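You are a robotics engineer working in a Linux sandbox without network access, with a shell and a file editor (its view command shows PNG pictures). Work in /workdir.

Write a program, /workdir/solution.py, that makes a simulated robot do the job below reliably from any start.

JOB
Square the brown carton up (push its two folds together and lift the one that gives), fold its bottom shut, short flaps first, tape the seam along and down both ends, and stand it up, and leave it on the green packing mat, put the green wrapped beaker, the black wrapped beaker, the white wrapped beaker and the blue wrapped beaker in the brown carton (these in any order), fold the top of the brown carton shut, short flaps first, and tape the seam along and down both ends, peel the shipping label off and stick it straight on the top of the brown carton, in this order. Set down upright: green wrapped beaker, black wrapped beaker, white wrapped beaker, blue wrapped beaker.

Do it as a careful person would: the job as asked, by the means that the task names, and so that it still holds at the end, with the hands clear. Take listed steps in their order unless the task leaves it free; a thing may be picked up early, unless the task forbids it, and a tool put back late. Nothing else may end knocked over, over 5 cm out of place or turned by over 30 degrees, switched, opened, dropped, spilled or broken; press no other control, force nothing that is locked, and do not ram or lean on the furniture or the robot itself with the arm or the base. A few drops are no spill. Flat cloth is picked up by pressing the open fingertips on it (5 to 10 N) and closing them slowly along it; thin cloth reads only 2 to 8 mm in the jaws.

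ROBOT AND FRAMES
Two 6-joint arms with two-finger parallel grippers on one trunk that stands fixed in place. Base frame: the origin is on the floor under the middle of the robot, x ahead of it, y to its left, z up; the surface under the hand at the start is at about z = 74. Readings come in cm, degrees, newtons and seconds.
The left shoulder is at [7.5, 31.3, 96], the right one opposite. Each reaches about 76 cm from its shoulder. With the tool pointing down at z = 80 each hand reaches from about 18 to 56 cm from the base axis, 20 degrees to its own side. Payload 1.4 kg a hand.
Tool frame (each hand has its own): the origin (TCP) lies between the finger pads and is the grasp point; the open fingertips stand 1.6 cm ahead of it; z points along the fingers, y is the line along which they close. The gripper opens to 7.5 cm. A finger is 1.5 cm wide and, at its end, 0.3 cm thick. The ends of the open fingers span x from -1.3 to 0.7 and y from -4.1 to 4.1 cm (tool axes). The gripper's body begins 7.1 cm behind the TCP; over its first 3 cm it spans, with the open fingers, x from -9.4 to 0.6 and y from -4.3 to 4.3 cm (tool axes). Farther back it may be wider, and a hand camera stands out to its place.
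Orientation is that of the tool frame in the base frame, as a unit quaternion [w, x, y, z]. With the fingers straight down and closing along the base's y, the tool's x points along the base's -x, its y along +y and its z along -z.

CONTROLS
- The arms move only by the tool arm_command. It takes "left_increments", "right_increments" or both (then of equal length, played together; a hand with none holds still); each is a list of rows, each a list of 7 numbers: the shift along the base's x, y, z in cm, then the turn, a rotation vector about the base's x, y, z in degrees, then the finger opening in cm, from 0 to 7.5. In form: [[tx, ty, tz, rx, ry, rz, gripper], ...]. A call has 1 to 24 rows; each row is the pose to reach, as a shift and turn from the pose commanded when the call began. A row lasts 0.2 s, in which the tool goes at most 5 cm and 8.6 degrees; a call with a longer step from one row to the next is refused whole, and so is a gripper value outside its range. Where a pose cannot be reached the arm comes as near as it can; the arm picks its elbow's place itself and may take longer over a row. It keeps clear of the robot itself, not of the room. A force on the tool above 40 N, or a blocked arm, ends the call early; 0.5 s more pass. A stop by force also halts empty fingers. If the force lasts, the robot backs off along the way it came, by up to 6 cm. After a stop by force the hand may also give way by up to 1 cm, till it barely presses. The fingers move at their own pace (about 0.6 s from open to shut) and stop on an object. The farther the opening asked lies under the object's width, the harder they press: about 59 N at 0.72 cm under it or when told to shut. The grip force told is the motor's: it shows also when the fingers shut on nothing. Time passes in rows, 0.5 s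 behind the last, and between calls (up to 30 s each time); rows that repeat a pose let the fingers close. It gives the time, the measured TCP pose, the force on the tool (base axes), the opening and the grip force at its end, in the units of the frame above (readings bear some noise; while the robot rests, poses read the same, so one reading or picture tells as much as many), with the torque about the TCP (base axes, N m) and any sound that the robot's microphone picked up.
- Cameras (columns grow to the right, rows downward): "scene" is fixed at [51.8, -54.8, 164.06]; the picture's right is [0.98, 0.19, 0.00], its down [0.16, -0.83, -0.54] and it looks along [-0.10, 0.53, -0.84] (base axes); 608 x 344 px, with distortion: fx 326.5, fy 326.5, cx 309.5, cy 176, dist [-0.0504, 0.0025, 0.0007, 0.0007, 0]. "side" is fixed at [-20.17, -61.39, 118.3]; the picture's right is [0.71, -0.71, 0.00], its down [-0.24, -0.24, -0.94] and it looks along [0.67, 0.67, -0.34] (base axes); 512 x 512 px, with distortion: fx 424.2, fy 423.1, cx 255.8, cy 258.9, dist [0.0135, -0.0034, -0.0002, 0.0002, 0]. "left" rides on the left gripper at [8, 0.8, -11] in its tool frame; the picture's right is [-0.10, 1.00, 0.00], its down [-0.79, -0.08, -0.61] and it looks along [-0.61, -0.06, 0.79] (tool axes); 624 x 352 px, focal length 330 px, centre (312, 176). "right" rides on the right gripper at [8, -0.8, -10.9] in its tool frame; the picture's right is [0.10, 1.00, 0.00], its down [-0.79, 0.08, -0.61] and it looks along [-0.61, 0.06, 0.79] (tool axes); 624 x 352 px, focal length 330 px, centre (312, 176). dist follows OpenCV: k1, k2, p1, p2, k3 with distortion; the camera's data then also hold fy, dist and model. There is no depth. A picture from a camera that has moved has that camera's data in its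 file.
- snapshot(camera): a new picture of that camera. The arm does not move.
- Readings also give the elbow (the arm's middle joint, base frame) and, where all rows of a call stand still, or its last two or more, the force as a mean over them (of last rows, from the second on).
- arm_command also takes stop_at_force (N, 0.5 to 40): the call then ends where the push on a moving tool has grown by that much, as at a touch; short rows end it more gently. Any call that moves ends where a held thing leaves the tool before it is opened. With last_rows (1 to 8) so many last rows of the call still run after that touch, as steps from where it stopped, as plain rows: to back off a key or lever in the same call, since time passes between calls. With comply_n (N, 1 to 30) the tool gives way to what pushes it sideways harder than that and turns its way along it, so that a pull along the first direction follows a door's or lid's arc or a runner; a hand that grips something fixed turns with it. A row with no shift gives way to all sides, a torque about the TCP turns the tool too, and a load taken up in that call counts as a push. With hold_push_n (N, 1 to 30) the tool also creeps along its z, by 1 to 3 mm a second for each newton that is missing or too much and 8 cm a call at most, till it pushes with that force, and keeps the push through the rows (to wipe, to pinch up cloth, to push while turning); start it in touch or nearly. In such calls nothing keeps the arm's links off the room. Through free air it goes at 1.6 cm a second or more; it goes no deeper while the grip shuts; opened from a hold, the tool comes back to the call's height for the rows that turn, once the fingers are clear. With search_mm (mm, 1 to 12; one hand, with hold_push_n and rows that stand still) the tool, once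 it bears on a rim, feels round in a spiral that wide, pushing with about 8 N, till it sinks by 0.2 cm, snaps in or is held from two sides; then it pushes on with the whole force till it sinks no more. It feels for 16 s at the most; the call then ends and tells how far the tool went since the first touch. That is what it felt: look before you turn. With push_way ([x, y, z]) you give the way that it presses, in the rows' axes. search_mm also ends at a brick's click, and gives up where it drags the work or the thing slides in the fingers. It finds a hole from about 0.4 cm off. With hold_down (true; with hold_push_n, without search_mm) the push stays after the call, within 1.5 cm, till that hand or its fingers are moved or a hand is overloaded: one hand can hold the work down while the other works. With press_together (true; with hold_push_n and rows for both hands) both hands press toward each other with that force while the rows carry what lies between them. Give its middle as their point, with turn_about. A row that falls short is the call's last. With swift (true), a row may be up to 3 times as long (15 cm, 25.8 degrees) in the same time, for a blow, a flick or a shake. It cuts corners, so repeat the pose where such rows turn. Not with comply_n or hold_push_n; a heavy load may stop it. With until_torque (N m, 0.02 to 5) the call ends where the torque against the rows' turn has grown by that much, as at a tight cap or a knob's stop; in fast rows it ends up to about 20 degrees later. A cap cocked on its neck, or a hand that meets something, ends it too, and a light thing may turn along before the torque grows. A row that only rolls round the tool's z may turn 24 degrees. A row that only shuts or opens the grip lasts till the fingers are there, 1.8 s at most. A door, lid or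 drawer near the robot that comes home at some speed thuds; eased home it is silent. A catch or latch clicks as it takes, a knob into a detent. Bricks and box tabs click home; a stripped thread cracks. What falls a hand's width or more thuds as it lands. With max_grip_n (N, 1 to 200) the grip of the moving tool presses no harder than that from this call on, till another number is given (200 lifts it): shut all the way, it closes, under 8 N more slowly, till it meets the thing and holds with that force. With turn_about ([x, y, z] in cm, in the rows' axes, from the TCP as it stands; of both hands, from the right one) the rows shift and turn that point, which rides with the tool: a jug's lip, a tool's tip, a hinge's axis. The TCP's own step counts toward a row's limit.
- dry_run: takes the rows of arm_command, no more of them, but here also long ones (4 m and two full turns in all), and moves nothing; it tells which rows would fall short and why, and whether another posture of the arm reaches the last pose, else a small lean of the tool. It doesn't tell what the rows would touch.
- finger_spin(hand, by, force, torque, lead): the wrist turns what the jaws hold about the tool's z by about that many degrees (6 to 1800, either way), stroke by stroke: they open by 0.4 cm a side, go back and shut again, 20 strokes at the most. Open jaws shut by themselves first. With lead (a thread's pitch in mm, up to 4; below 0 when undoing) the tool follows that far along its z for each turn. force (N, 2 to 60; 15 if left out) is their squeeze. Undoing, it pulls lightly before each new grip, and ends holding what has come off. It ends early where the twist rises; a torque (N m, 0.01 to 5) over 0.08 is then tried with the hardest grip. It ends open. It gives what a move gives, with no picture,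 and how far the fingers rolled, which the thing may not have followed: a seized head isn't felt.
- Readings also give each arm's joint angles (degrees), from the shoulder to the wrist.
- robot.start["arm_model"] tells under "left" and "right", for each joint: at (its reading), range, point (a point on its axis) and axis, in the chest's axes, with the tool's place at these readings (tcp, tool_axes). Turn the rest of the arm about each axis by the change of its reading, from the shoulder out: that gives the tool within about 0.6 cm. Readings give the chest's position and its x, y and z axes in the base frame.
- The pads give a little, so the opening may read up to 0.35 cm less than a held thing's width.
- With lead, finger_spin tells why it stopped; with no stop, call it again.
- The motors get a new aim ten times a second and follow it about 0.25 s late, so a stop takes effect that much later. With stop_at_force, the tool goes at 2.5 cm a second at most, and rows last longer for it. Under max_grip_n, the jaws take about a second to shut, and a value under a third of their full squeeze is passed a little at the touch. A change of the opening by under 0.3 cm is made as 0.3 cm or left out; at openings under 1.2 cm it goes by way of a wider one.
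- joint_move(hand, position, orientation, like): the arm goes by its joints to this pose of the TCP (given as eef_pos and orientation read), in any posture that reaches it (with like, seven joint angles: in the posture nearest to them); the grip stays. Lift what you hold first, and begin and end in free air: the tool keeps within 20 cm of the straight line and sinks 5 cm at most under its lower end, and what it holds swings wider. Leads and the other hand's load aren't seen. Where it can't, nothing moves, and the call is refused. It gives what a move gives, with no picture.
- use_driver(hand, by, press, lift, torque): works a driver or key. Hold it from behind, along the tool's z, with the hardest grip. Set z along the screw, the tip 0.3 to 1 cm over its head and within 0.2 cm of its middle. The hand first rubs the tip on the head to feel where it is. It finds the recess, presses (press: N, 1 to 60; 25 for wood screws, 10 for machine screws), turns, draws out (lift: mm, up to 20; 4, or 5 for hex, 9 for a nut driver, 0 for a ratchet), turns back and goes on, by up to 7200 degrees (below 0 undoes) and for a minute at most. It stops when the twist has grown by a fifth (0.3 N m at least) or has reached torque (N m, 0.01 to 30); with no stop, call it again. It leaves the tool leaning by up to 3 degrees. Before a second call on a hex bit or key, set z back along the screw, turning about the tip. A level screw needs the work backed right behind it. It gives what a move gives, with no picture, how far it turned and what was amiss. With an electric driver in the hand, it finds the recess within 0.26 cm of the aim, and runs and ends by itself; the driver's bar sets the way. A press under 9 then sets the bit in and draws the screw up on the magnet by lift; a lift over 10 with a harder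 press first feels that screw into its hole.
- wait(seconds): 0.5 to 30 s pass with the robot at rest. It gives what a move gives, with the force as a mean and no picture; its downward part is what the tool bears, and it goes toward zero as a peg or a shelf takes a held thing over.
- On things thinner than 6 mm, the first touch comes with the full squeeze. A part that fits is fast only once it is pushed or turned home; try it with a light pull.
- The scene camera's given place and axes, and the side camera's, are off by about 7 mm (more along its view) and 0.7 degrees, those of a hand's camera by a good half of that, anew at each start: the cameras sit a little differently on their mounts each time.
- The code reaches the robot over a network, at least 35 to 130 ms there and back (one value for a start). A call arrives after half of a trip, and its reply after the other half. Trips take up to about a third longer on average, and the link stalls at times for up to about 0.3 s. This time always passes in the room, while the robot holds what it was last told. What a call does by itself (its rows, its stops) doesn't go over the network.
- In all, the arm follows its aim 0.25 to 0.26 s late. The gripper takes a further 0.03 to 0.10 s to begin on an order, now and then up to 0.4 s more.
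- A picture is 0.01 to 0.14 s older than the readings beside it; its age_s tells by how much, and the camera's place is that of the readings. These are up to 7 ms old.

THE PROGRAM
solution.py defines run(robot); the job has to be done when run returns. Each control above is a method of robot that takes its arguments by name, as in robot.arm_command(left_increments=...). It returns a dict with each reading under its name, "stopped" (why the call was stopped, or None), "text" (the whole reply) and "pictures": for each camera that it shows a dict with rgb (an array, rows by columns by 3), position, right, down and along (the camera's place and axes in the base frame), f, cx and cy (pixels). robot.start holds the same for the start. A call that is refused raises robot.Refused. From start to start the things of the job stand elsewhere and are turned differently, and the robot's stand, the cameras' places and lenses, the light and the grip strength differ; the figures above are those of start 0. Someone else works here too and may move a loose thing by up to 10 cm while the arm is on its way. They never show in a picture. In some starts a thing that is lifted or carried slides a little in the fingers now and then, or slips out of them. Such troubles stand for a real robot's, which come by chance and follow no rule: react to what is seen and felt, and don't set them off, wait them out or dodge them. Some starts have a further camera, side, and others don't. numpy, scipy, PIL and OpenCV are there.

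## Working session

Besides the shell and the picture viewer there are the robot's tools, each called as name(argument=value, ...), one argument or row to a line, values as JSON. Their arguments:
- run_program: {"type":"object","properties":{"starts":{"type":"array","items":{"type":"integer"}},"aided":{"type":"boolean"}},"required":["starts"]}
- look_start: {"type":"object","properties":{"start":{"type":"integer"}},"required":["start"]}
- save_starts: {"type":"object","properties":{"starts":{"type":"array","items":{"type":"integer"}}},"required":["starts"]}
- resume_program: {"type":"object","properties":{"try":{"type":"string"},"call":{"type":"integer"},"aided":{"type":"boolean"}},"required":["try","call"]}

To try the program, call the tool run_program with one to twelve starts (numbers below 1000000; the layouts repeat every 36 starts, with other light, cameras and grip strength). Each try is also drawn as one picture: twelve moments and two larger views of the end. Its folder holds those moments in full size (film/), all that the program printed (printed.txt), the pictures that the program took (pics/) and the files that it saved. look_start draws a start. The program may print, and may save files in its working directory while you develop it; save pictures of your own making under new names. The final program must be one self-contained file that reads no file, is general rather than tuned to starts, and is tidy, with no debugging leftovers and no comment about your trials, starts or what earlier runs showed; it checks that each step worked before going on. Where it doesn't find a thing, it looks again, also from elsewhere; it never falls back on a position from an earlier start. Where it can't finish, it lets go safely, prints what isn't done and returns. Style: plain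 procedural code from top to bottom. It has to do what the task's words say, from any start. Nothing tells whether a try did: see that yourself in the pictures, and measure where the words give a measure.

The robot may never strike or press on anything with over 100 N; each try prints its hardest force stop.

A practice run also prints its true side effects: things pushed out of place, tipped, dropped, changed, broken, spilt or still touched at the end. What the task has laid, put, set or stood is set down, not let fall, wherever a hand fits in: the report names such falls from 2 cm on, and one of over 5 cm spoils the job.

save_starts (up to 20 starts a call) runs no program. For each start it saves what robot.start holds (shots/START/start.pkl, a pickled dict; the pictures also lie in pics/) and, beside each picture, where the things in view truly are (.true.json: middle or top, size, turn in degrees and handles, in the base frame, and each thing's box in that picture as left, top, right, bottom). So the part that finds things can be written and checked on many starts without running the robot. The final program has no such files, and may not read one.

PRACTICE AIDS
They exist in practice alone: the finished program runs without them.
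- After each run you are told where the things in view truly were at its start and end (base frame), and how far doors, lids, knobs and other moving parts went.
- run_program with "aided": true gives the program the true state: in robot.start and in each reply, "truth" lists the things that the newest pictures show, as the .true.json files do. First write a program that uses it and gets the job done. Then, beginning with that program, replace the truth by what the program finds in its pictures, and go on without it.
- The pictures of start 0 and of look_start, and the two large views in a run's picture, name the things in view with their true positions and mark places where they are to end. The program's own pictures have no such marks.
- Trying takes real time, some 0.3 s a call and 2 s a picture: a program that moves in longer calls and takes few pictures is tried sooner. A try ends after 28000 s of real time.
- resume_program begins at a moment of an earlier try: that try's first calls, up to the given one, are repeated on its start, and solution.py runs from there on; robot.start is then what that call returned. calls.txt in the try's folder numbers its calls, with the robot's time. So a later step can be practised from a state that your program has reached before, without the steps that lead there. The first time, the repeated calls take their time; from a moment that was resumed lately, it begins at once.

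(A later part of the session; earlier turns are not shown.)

```bash
cd /workdir && wc -l src/*.py && cat src/const.py src/move.py
```

```text
   90 src/beakers.py
  175 src/calib.py
    9 src/const.py
   35 src/find.py
  159 src/flaps.py
  219 src/job.py
   91 src/kin.py
   61 src/label.py
  257 src/move.py
  114 src/see.py
  156 src/steps.py
  111 src/tape.py
 1477 total


# ---------------------------------------------------------------- sizes of the things (cm)

TABLE_Z = 74.0
MAT_Z = 74.2
MAT_HALF = vec(15.0, 21.5, 0)
FLAT_HALF = (12.6, 18.8)
FINGER = [(0.7, 0, 1.6), (0.7, 0.35, 1.6), (-1.3, 0, 1.6), (-1.3, 0.35, 1.6), (1.2, 0, -6.5), (1.2, 2.8, -6.5), (-8.5, 0, -6.5), (-8.5, 1.0, -6.5)]


# ---------------------------------------------------------------- moving the arms

S = {}
LINK_MASS = (1.47, 0.98, 0.47, 0.4, 0.7)
FLEX = vec(0, 0.05, 0.04, 0.25, 0.1, 0)
PLAY = vec(0, 0, 0, 0.07, 0.18, 0)
STIFFNESS = vec(80, 80, 80, 10, 10, 10)
FRICTION = vec(0.15, 0.46, 0.44, 0.33, 0.3, 0.25)
TIP = vec(0.3, 0, 1.6)
HOME = vec(-25, -5, 100, 65, 90, 0)
HAND_BALLS = [(x, y, -8.5, 1.8) for x in (-7.8, -4.4, -1) for y in (-3, 0, 3)] + [(-4.4, 0, -12, 3.6), (-4.4, 0, -16.6, 4), (4, 0, -13, 1), (8.5, 0, -12, 2.2)]
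PLATFORM = (vec(0, 0, 92), 0, (13, 100), 0)
ASIDE = vec(-75, -5, 100, 65, 90, 0)


class Failed(Exception):
    """A step that could not be done."""


def begin(robot):
    S["robot"], S["now"] = robot, robot.start
    S["offset"] = {h: np.zeros(6) for h in SIDE}
    S["shift"] = {h: np.zeros(3) for h in SIDE}
    S["mount"] = {h: np.zeros(6) for h in SIDE}
    S["grip"] = {h: 7.5 for h in SIDE}
    S["holding"], S["heard"] = None, 0
    for key in ("sent", "goal", "push", "drag"):
        S[key] = {}
    for hand in SIDE:
        take_stock(hand)


def take_stock(hand):
    """Goes on from where the arm is, as the robot does after a stop."""
    S["sent"][hand], S["goal"][hand] = joints(hand), joints(hand)
    S["push"][hand], S["drag"][hand] = np.zeros(6), np.zeros(6)


def joints(hand):
    return np.delete(np.array(S["now"][hand + "_joint angles"], float), 2)


def width(hand):
    return float(S["now"][hand + "_width"])


def sag(hand, q):
    """How far the gears give under the arm's weight, in degrees, beyond what the motors read."""
    p, R, P, A = forward(hand, q)
    at = np.array([(P[1] + P[2]) / 2, (P[2] + P[3]) / 2, (P[3] + P[4]) / 2, P[4] + 2 * R[:, 2], P[4] + 8 * R[:, 2]])
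    torque = np.zeros(6)
    for j in range(1, 6):
        arm = (np.array(LINK_MASS)[j - 1:, None] * (at[j - 1:] - P[j])).sum(0) / 100
        torque[j] = 9.81 * (A[j][1] * arm[0] - A[j][0] * arm[1])
    return FLEX * torque + PLAY * np.tanh(torque / 0.1)


def true_pose(hand, q):
    p, R = forward(hand, q + S["offset"][hand] + sag(hand, q))[:2]
    return p + S["shift"][hand], R


def pose(hand):
    """Where the tool is."""
    return true_pose(hand, joints(hand))


def aim(hand):
    """Where the tool was last told to be."""
    return true_pose(hand, S["goal"][hand])


def tip(hand, spot=TIP):
    p, R = pose(hand)
    return p + R @ spot


def tip_at(point, R, force=(0, 0, 0), spot=TIP, opening=None):
    """The waypoint that has a spot of the hand, the shut fingertips unless told otherwise, at a point, pushing with a force."""
    return point - R @ spot, R, np.append(force, np.cross(R @ spot, force) / 100), opening


def bearing(hand, spot=TIP):
    """The force with which a spot of the hand pushes, from how far the joints' springs are wound up."""
    p, R, P, A = forward(hand, joints(hand))
    wound = np.radians(S["sent"][hand] - FRICTION * S["drag"][hand] - joints(hand)) * STIFFNESS
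    weight = 1 / (FRICTION * STIFFNESS)
    return np.linalg.lstsq(np.cross(A, p + R @ spot - P) / 100 * weight[:, None], wound * weight, rcond=None)[0]


def solve(hand, p, R):
    """Motor angles for a true pose, and the room left to the joints' ends."""
    q, room = inverse(hand, p - S["shift"][hand], R)
    q = q - S["offset"][hand]
    q = q - sag(hand, q)
    return q, min(room, np.min(q - LIMITS[:, 0]), np.min(LIMITS[:, 1] - q))


def within_limits(q):
    return np.clip(q, LIMITS[:, 0] + vec(1, 1, 22, 1, 1, 1), LIMITS[:, 1] - 1)


def reach(hand, p, R):
    """Joint angles for a pose. Where that is out of reach, the hand leans as little as it takes to bring its fingertips there."""
    q, room = solve(hand, p, R)
    if room < 2 or q[2] < 36:
        def miss(x):
            at, axes = true_pose(hand, x)
            return np.append(at + axes @ TIP - p - R @ TIP, 0.03 * rotvec(axes @ R.T))
        low, high = within_limits(LIMITS[:, 0]) + vec(1, 1, 12, 1, 1, 1), within_limits(LIMITS[:, 1]) - 1
        fit = least_squares(miss, np.clip(q, low + 0.1, high - 0.1), bounds=(low, high), x_scale=10, max_nfev=20, xtol=1e-4)
        if np.linalg.norm(fit.fun[:3]) > 1 or np.linalg.norm(fit.fun[3:]) > 0.03 * 45:
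            raise Failed("a pose is out of the %s arm's reach" % hand)
        q = fit.x
    return q


def play(tracks, most_lead=9.0, **options):
    """Runs a track of (joint angles, push, opening) on one arm or both.

    The joints are springs with friction, so each is sent beyond its goal by what the push and the friction take.
    A point that the arm falls short of is left out."""
    count = max(len(t) for t in tracks.values())
    knots = {}
    for h, t in tracks.items():
        knots[h] = [np.append(S["sent"][h], t[0][2])]
        for q, push, grip in list(t) + [t[-1]] * (count - len(t)):
            p, _, P, A = forward(h, q)
            lead = np.degrees((np.cross(p - P, push[:3]) / 100 + push[3:]) * A).sum(1) / STIFFNESS
            lead *= min(1, most_lead / (np.linalg.norm(forward(h, q + lead)[0] - p) + 1e-6))
            before = knots[h][-1][:6] - FRICTION * S["drag"][h]
            S["drag"][h] = np.clip(S["drag"][h] + (q + lead - before) / 0.2, -1, 1)
            knots[h].append(np.append(within_limits(q + lead + FRICTION * S["drag"][h]), grip))
        S["goal"][h], S["push"][h], S["grip"][h] = t[-1]
    done = 0
    for _ in range(8):
        done += send({h: knots[h][done + 1:] for h in tracks}, options)
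        if done >= count:
            return
    raise Failed("an arm cannot take its way")


def send(knots, options):
    """Sends rows through motor angles and openings, easing in and out so that the arm does not swing. Returns how many of them it has dealt with."""
    rows, origin = {h: [np.append(S["sent"][h], knots[h][0][6])] for h in knots}, []
    for k in range(len(next(iter(knots.values())))):
        parts = 1
        while any(too_long(h, np.linspace(rows[h][-1], knots[h][k], parts + 1)) for h in knots):
            parts += 1
        for h in knots:
            rows[h] += list(np.linspace(rows[h][-1], knots[h][k], parts + 1)[1:])
        origin += [k + 1] * parts
    for part in np.array_split(np.arange(len(origin)), -(-len(origin) // 22)):
        args = {}
        for h in rows:
            p0, R0 = forward(h, S["sent"][h])[:2]
            track = np.array([rows[h][k + 1] for k in (*part, part[-1], part[-1])])
            eased = np.vstack([S["sent"][h], S["sent"][h], track[:, :6]])
            steps = [(*forward(h, q)[:2], grip) for q, grip in zip((eased[:-2] + eased[1:-1] + eased[2:]) / 3, track[:, 6])]
            args[h + "_increments"] = [[float(v) for v in (*(p - p0), *rotvec(R @ R0.T), np.clip(grip, 0, 7.5))] for p, R, grip in steps]
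            S["sent"][h] = track[-1, :6]
        reply = S["now"] = S["robot"].arm_command(**args, **options)
        S["heard"] += reply["text"].count("snap")
        if reply["stopped"] or "out of reach" in reply["text"]:
            for h in rows:
                S["sent"][h] = joints(h)
            if "passed its limit" in reply["text"] or ("left the tool" in reply["text"] and S["holding"]):
                for h in rows:
                    take_stock(h)
                raise Failed("a hand met something" if "passed its limit" in reply["text"] else "the %s slipped out" % S["holding"])
            row = re.search(r"row (\d+)", reply["text"])
            return origin[part[min(int(row.group(1)) if row else 99, len(part)) - 1]]
    return origin[-1]


def too_long(hand, track):
    poses = [forward(hand, q[:6])[:2] for q in track]
    return np.abs(track[1, :3] - track[0, :3]).max() > 4.5 or any(np.linalg.norm(b[0] - a[0]) > 4.5 or np.linalg.norm(rotvec(b[1] @ a[1].T)) > 8.0 for a, b in zip(poses, poses[1:]))


def follow(step=3.0, turn=7.0, grips=None, rest=0, most_lead=9.0, **paths):
    """Takes one tool or both through waypoints (place, axes[, force[, opening]]) at so many cm and degrees a row."""
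    S["grip"].update(grips or {})
    last = {h: (*aim(h), S["push"][h], S["grip"][h]) for h in paths}
    tracks = {h: [] for h in paths}
    for k in range(max(len(path) for path in paths.values())):
        goals = {}
        for h, path in paths.items():
            p, R, push, grip = (*path[min(k, len(path) - 1)], None, None)[:4]
            goals[h] = (np.asarray(p, float), R, np.append([] if push is None else push, np.zeros(6))[:6], last[h][3] if grip is None else grip)
        spins = {h: rotvec(goals[h][1] @ last[h][1].T) for h in paths}
        count = max(max(np.linalg.norm(goals[h][0] - last[h][0]) / step, np.linalg.norm(spins[h]) / turn,
                        np.linalg.norm((goals[h][2] - last[h][2])[:3]) / 3, 1) for h in paths)
        for t in np.linspace(0, 1, int(np.ceil(count - 0.01)) + 1)[1:]:
            for h in paths:
                p, push, grip = (last[h][i] + (goals[h][i] - last[h][i]) * t for i in (0, 2, 3))
                tracks[h].append((reach(h, p, from_rotvec(spins[h] * t) @ last[h][1]), push, grip))
        last = goals
    play({h: t + t[-1:] * rest for h, t in tracks.items()}, most_lead)


def go(hand, *path, grip=None, **how):
    follow(grips=None if grip is None else {hand: grip}, **{hand: path}, **how)


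def moved(hand, d):
    """The waypoint that lies so far from where the tool was last told to be."""
    p, R = aim(hand)
    return p + d, R


def swing(grips=None, **goals):
    """Goes to a pose, or to joint angles, by the joints, through free air."""
    S["grip"].update(grips or {})
    play({h: [(g if len(g) == 6 else reach(h, *g[:2]), np.zeros(6), S["grip"][h])] for h, g in goals.items()})


def set_grip(force=None, **grips):
    play({h: [(S["goal"][h], S["push"][h], grip)] * 2 for h, grip in grips.items()}, **({"max_grip_n": force} if force else {}))


def pause(seconds):
    S["now"] = S["robot"].wait(seconds=seconds)


def hand_axes(heading, forward_lean=0.0, side_lean=0.0):
    """Tool axes: fingers down with the camera behind them, leant to the left and forward, then turned to a heading."""
    return rot(EZ, heading) @ rot(EY, -forward_lean) @ rot(EX, side_lean) @ frame(-EZ, -EX)


def spare(hand, *waypoints):
    """The least room that the joints have at these waypoints, counting a stretched or folded elbow as a limit."""
    return min(min(room, q[2] - 36, 160 - q[2]) for q, room in (solve(hand, *w[:2]) for w in waypoints))


def best_lean(hand, path, wanted=0, least=-20, most=70):
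    """The lean, as near to the wanted one as may be, with which the waypoints path(lean) are in easy reach."""
    return max(range(least, most + 1, 4), key=lambda lean: min(spare(hand, *path(lean)), 12) - abs(lean - wanted) / 8)


def gap_to(balls, things):
    """The least gap between balls (x, y, z, radius) and things, each given as the middle of its top, heading, half sides and a margin all round."""
    balls, gaps = np.array(balls, float), [99.0]
    for top, heading, half, margin in things:
        local = (balls[:, :3] - top) @ rot(EZ, heading)
        level = np.hypot(*np.maximum(np.abs(local[:, :2]) - half, 0).T) - margin
        gaps.append((np.hypot(np.maximum(level, 0), np.maximum(local[:, 2], 0)) - balls[:, 3]).min())
    return min(gaps)


def clearance(waypoints, opening, things):
    """The least gap between things and a hand at these waypoints."""
    fingers = [(x * t, side * (opening / 2 + 0.2 + wide * t), 1.2 - 7.2 * t, 0.5 + 0.5 * t) for side in (-1, 1) for x, wide in ((0, 1), (-7, 0.4)) for t in (0, 0.3, 0.65, 1)]
    balls = np.array(HAND_BALLS + fingers)
    return gap_to(np.vstack([np.column_stack([w[0] + balls[:, :3] @ w[1].T, balls[:, 3]]) for w in waypoints]), things)
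```

```bash
cd /workdir && cat src/see.py src/calib.py src/find.py
```

```text
# ---------------------------------------------------------------- pictures

def as_view(camera, pic):
    """A picture with its camera; a hand camera's place follows from the joints and the calibration."""
    view = {"name": camera, "rgb": pic["rgb"], "f": vec(pic["f"], pic.get("fy", pic["f"])), "mid": vec(pic["cx"] - 0.5, pic["cy"] - 0.5),
            "dist": np.array(pic.get("dist", np.zeros(5)), float), "at": np.array(pic["position"], float),
            "axes": np.column_stack([pic["right"], pic["down"], pic["along"]])}
    view["soft"] = cv2.GaussianBlur(pic["rgb"].astype(np.float32), (0, 0), 0.8)
    if camera in SIDE:
        p, R = np.array(S["now"][camera + "_eef_pos"]), from_quat(S["now"][camera + "_orientation"])
        view["on_tool"] = (R.T @ (view["at"] - p), R.T @ view["axes"])
        view["q"] = joints(camera) + sag(camera, joints(camera))
        view["width"] = width(camera)
        place_view(view, S["offset"][camera], S["shift"][camera], S["mount"][camera])
    elif camera in S.get("fixed", {}):
        view["at"], view["axes"] = S["fixed"][camera]
    return view


def place_view(view, offset, shift, mount):
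    p, R = forward(view["name"], view["q"] + offset)[:2]
    view["tool"] = (p + shift, R)
    view["at"] = p + shift + R @ (view["on_tool"][0] + mount[:3])
    view["axes"] = R @ from_rotvec(mount[3:]) @ view["on_tool"][1]


def look(camera):
    reply = S["robot"].snapshot(camera=camera)
    return as_view(camera, reply["pictures"][camera])


def project(view, points):
    """Pixels of points; those behind the camera land far outside the picture."""
    local = (np.asarray(points, float) - view["at"]) @ view["axes"]
    xy = local[..., :2] / np.maximum(local[..., 2:], 0.01)
    if view["dist"].any():
        k1, k2, p1, p2, _ = view["dist"]
        x, y = xy[..., 0], xy[..., 1]
        r2 = np.minimum(x * x + y * y, 2.5)
        gain = 1 + k1 * r2 + k2 * r2 * r2
        xy = np.stack([x * gain + 2 * p1 * x * y + p2 * (r2 + 2 * x * x), y * gain + p1 * (r2 + 2 * y * y) + 2 * p2 * x * y], -1)
    return xy * view["f"] + view["mid"]


def local_rays(view, pixels):
    xy = (np.asarray(pixels, float).reshape(-1, 2) - view["mid"]) / view["f"]
    if view["dist"].any() and len(xy):
        xy = cv2.undistortPoints(xy[:, None], np.eye(3), view["dist"])[:, 0]
    return np.column_stack([xy, np.ones(len(xy))])


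def on_plane(view, pixels, z):
    rays = local_rays(view, pixels) @ view["axes"].T
    return view["at"] + rays * ((z - view["at"][2]) / np.minimum(rays[:, 2], -1e-3))[:, None]


def inside(view, pixels, margin=2):
    rows, cols = view["rgb"].shape[:2]
    return (pixels[..., 0] >= margin) & (pixels[..., 1] >= margin) & (pixels[..., 0] < cols - 1 - margin) & (pixels[..., 1] < rows - 1 - margin)


def sample(image, pixels):
    """Values of an image at pixels of any shape."""
    flat = np.clip(pixels.reshape(-1, 2), -10, 5000).astype(np.float32)
    count = len(flat)
    flat = np.vstack([flat, np.zeros((-count % 1024 + 1024, 2), np.float32)]).reshape(-1, 1024, 2)
    out = cv2.remap(image, flat[..., 0], flat[..., 1], cv2.INTER_LINEAR, borderMode=cv2.BORDER_REPLICATE)
    return out.reshape(-1, *image.shape[2:])[:count].reshape(*pixels.shape[:-1], *image.shape[2:])


def gripper_mask(view):
    """The part of a hand camera's picture that its own gripper covers."""
    if "mask" not in view:
        mask = np.zeros(view["rgb"].shape[:2], np.uint8)
        if view["name"] in SIDE:
            p, R = view["tool"]
            half = view["width"] / 2
            parts = [[(x, s * (half + y), z) for x, y, z in FINGER] for s in (-1, 1)]
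            parts.append([(x, y, -6.3) for x in (-9.5, 1.2) for y in (-6.5, 6.5)] + [(1.2, y, -7.5) for y in (-6.5, 6.5)])
            for part in parts:
                hull = cv2.convexHull(np.clip(project(view, p + np.array(part) @ R.T), -2000, 2000).astype(np.int32))
                cv2.fillConvexPoly(mask, hull, 1)
            mask = cv2.dilate(mask, np.ones((7, 7), np.uint8))
        view["mask"] = mask
    return view["mask"]


def view_pose(camera_at, target, camera_side):
    """A tool pose that puts the hand camera at a place, with the target in the clear part of its picture."""
    R = frame(np.asarray(target, float) - camera_at, camera_side) @ rot(EY, 26)
    return np.asarray(camera_at, float) - R @ vec(8, 0, -11), R


def azimuth(hand, point):
    return float(np.degrees(np.arctan2(point[1] - 30 * SIDE[hand], point[0] - 6)))


def vantage(hand, target, swerve=0.0, distance=42.0):
    """A pose from which a hand camera looks down at a target, with the hand above all that stands on the table."""
    def at_slope(slope):
        way = rot(EZ, azimuth(hand, target) + swerve) @ rot(EY, slope) @ EX
        return view_pose(target - max(distance, (106 - target[2]) / -way[2]) * way, target, way * vec(-1, -1, 0))
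    return at_slope(best_lean(hand, lambda slope: [at_slope(slope)], 56, 32, 80))


def inspect(target, hands=SIDE, swerve=0.0, distance=42.0):
    """Pictures of a place from one hand after the other."""
    views = []
    for hand in hands:
        swing(**{**{h: HOME for h in hands}, hand: vantage(hand, target, swerve, distance)}, grips={hand: 0})
        views.append(look(hand))
    return views


# ---------------------------------------------------------------- finding the mat, and calibrating arms and cameras on it

def mat_green(view):
    r, g, b = np.moveaxis(view["soft"], -1, 0)
    mask = ((g - r) / (g + r + 20) > 0.10) & (g > 0.95 * b)
    return cv2.morphologyEx(mask.astype(np.uint8), cv2.MORPH_OPEN, np.ones((3, 3), np.uint8))


def green_rim(view):
    """Rays to points where green meets wood or card, with the direction in the picture that leads off the green."""
    points, normals = [np.zeros((0, 2))], [np.zeros((0, 2))]
    for contour in cv2.findContours(mat_green(view), cv2.RETR_LIST, cv2.CHAIN_APPROX_NONE)[0]:
        c = contour[:, 0].astype(float)
        along = np.roll(c, -5, 0) - np.roll(c, 5, 0)
        length = np.linalg.norm(along, axis=1)
        keep = (length > 9.5) & inside(view, c, 6) & (np.arange(len(c)) % 4 == 0) & (len(c) > 40)
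        points.append(c[keep])
        normals.append(along[keep, ::-1] * vec(-1, 1) / length[keep, None])
    points, normals = np.vstack(points), np.vstack(normals)
    steps = np.arange(-5, 5.01, 0.5)
    profile = sample(view["soft"], points[:, None] + normals[:, None] * steps[None, :, None])
    near, far = profile[:, :3].mean(1), profile[:, -3:].mean(1)
    keep = (far[:, 0] > near[:, 0] + 35) & (far[:, 0] > far[:, 1])
    slope = np.diff(profile[..., 0], axis=1)
    k, i = slope.argmax(1).clip(2, len(steps) - 4), np.arange(len(points))
    a, b, c = slope[i, k - 2], slope[i, k], slope[i, k + 2]
    at = steps[k] + 0.25 + np.clip(0.5 * (a - c) / (a - 2 * b + c - 1e-6), -1, 1)
    return local_rays(view, (points + normals * at[:, None])[keep]), normals[keep]


def mat_corners(mat):
    return vec(mat[0], mat[1], MAT_Z) + (vec((-1, -1, 0), (1, -1, 0), (1, 1, 0), (-1, 1, 0)) * MAT_HALF) @ rot(EZ, mat[2]).T


def mat_lines(view, mat):
    corners = mat_corners(mat) - view["at"]
    lines = np.cross(corners, np.roll(corners, -1, 0)) @ view["axes"]
    return lines / np.linalg.norm(lines[:, :2], axis=1, keepdims=True)


def match_rim(view, mat, reach):
    """The points of the green's rim that lie within so many pixels of an edge of the mat, and that edge."""
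    if "rim" not in view:
        view["rim"] = green_rim(view)
    rays, normals = view["rim"]
    lines, corners = mat_lines(view, mat), mat_corners(mat)
    cost = np.abs(rays @ lines.T) * view["f"][0] + 1e3 * (normals @ lines[:, :2].T < np.cos(np.radians(9 if reach < 8 else 15)))
    world = rays @ view["axes"].T
    ground = view["at"] + world * ((MAT_Z - view["at"][2]) / np.minimum(world[:, 2], -1e-3))[:, None]
    for k in range(4):
        edge = corners[(k + 1) % 4] - corners[k]
        t = (ground - corners[k]) @ unit(edge)
        cost[:, k] += 1e3 * ((t < -reach / 4) | (t > np.linalg.norm(edge) + reach / 4))
    keep = cost.min(1) < reach
    return rays[keep], cost.argmin(1)[keep]


def rough_mat(views):
    """The place of the mat that covers the most green and the least bare rim, from any pictures."""
    xs, ys = np.arange(10, 90, 0.5), np.arange(-70, 50, 0.5)
    grid = np.stack([*np.meshgrid(xs, ys, indexing="ij"), np.full((len(xs), len(ys)), MAT_Z)], -1)
    green = np.zeros(grid.shape[:2], np.float32)
    for view in views:
        pixels = project(view, grid)
        green += sample(mat_green(view).astype(np.float32), pixels) * inside(view, pixels) * (0.3 if view["name"] in SIDE else 1.0)
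    size = np.array([4 * MAT_HALF[1], 4 * MAT_HALF[0]], int)
    score = sum(cv2.boxFilter(green, -1, tuple(int(v) for v in size + grow), normalize=False, borderType=cv2.BORDER_CONSTANT) for grow in (-2, 1, 4))
    if score.max() < 300:
        return None
    i, j = np.nonzero(score >= 0.995 * score.max())
    return vec(xs[i].mean(), ys[j].mean(), 0)


def finger_tips(views):
    """Pixels of the two open fingertips, which stand still while the background changes."""
    bright = np.percentile([v["rgb"].max(2) for v in views], 75, axis=0).astype(np.float32)
    fine = cv2.resize(bright, None, fx=4, fy=4, interpolation=cv2.INTER_CUBIC)
    tips = []
    for left in (175, 355):
        window = fine[4 * 85:4 * 200, 4 * left:4 * (left + 100)]
        level = (np.percentile(window, 5) + np.percentile(window[:120], 50)) / 2
        labels = cv2.connectedComponents((window < level).astype(np.uint8))[1]
        if not labels[-1].any():
            return None
        rows, cols = np.nonzero(labels == np.bincount(labels[-1][labels[-1] > 0]).argmax())
        tips.append(((cols[rows < rows.min() + 12].mean() + 0.5) / 4 + left - 0.5, rows.min() / 4 + 84.5))
    return np.array(tips)


def calibrate(views, mat):
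    """Fits the joints' zeros, the cameras' mounts and the mat's place to the mat's edges in all pictures."""
    fixed = [v for v in views if v["name"] not in SIDE][:1]
    given = [(np.array(S["robot"].start["pictures"][v["name"]]["position"], float), np.column_stack([S["robot"].start["pictures"][v["name"]][k] for k in ("right", "down", "along")])) for v in fixed]
    moving = {h: [v for v in views if v["name"] == h] for h in SIDE}
    tips = {h: finger_tips([v for v in moving[h] if v["width"] > 7.4]) for h in SIDE}
    spread = np.concatenate([[0.7, 1, 1, 4, 1.5, 1.5, 1.5, 0.8, 0.6, 0.35, 0.35, 0.35, 0.35, 0.35, 0.35]] * 2 + [[0.5, 0.5, 0.7, 0.45, 0.45, 0.45, 10, 10, 0.5]])
    start = np.zeros(39)
    start[36:38] = mat[:2]

    def place(x):
        for k, h in enumerate(SIDE):
            for v in moving[h]:
                place_view(v, x[15 * k:15 * k + 6], x[15 * k + 6:15 * k + 9], x[15 * k + 9:15 * k + 15])
        for v, (at, axes) in zip(fixed, given):
            v["at"], v["axes"] = at + x[30:33], from_rotvec(x[33:36]) @ axes

    used = moving["left"] + moving["right"] + fixed
    x = start.copy()
    for reach in (70, 45, 28, 16, 9, 5, 3):
        place(x)
        matches = [match_rim(v, x[36:], reach) for v in used]

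        def misfit(y):
            place(y)
            out = [(mat_lines(v, y[36:])[k] * rays).sum(1) * v["f"][0] / 3 for v, (rays, k) in zip(used, matches)]
            for h in SIDE:
                if tips[h] is not None:
                    v = moving[h][0]
                    seen = project(v, v["tool"][0] + vec((0.57, -3.95, 1.6), (0.57, 3.95, 1.6)) @ v["tool"][1].T)
                    out += [(seen - tips[h]).ravel() / 3] * 6
            return np.concatenate(out + [(y - start) / spread / 3] * 3)

        fit = least_squares(misfit, x, loss="soft_l1", f_scale=reach / 12, max_nfev=5)
        x = fit.x
    place(x)
    for k, h in enumerate(SIDE):
        S["offset"][h], S["shift"][h], S["mount"][h] = x[15 * k:15 * k + 6], x[15 * k + 6:15 * k + 9], x[15 * k + 9:15 * k + 15]
    S["fixed"] = {v["name"]: (v["at"], v["axes"]) for v in fixed}
    S["mat"] = x[36:]
    return {h: sum(len(m[1]) for v, m in zip(used, matches) if v["name"] == h) for h in SIDE}, np.median(np.abs(fit.fun[:-117])) * 3


def survey_poses(hand, mat, count):
    """Poses from which the hand camera sees the mat's rim, as unlike each other in the joints as can be."""
    s, middle, dice = SIDE[hand], vec(mat[0], mat[1], MAT_Z), np.random.default_rng(0)
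    found = []
    for _ in range(1500):
        target = middle + vec(dice.uniform(-12, 12), dice.uniform(-18, 18), 0)
        at = vec(dice.uniform(20, 52), mat[1] + s * dice.uniform(-8, 42), dice.uniform(100, 124))
        way = unit(target - at)
        p, R = view_pose(at, target, rot(way, dice.uniform(0, 360)) @ np.cross(way, EX))
        q, room = inverse(hand, p, R)
        if way[2] < -0.62 and room > 10 and p[2] > 94 and 25 < p[0] < mat[0] + 8 and R[2, 2] < -0.45 and q[2] < 135:
            found.append(q)
    scale = vec(1.5, 1.5, 1, 1, 1.2, 0.6)
    chosen = [S["goal"][hand]]
    for _ in range(count):
        chosen.append(max(found, key=lambda q: min(np.linalg.norm((q - c) * scale) for c in chosen)))
    order, left = chosen[:1], chosen[1:]
    while left:
        order.append(left.pop(int(np.argmin([np.abs(q - order[-1]).max() for q in left]))))
    return order[1:]


def survey():
    """Looks at the table from all sides and calibrates on the mat. Returns the pictures."""
    views = [as_view(name, pic) for name, pic in S["robot"].start["pictures"].items()]
    swing(left=HOME, right=HOME)
    swing(left=ASIDE, right=ASIDE)
    scene = look("scene")
    swing(left=HOME, right=HOME)
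    mat = rough_mat([scene] + [v for v in views if v["name"] != "scene"])
    if mat is None:
        raise Failed("the mat is not to be seen")
    views = [scene]
    for hand in SIDE:
        for q in survey_poses(hand, mat, 12):
            swing(**{hand: q})
            views.append(look(hand))
        swing(**{hand: HOME})
    points, misfit = calibrate(views, mat)
    print("calibrated", points, round(float(misfit), 2), mat, S["mat"])  #D
    return views


def find_flat():
    views = inspect(vec(*S["mat"][:2], MAT_Z) - 4 * EY, distance=48)
    return stub("flat", views)


def find_carton(shape, near, heading):
    views = inspect(vec(near[0], near[1], 82))
    return stub(shape, views, near, heading)


def find_beakers():
    views = sum((inspect(vec(S["mat"][0] + a, S["mat"][1] + b, 78), ["left"], distance=46) for a, b in ((-3, 20), (-2, 40), (12, 28))), [])
    swing(left=HOME)
    return stub("beakers", views)


def find_beaker(hand, near):
    views = inspect(vec(near[0], near[1], 79), [hand], distance=32)
    return stub("beaker", views, near)


def find_gun(near):
    views = inspect(near, ["right"])
    return stub("gun", views, near)


def find_label():
    views = inspect(vec(S["mat"][0] + 13, S["mat"][1] + 34, 81), ["left"])
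    return stub("label", views)


def moved_away(hand, foot):
    return np.hypot(*(stub("beaker", [look(hand)], foot) - foot)[:2]) > 1.0
```

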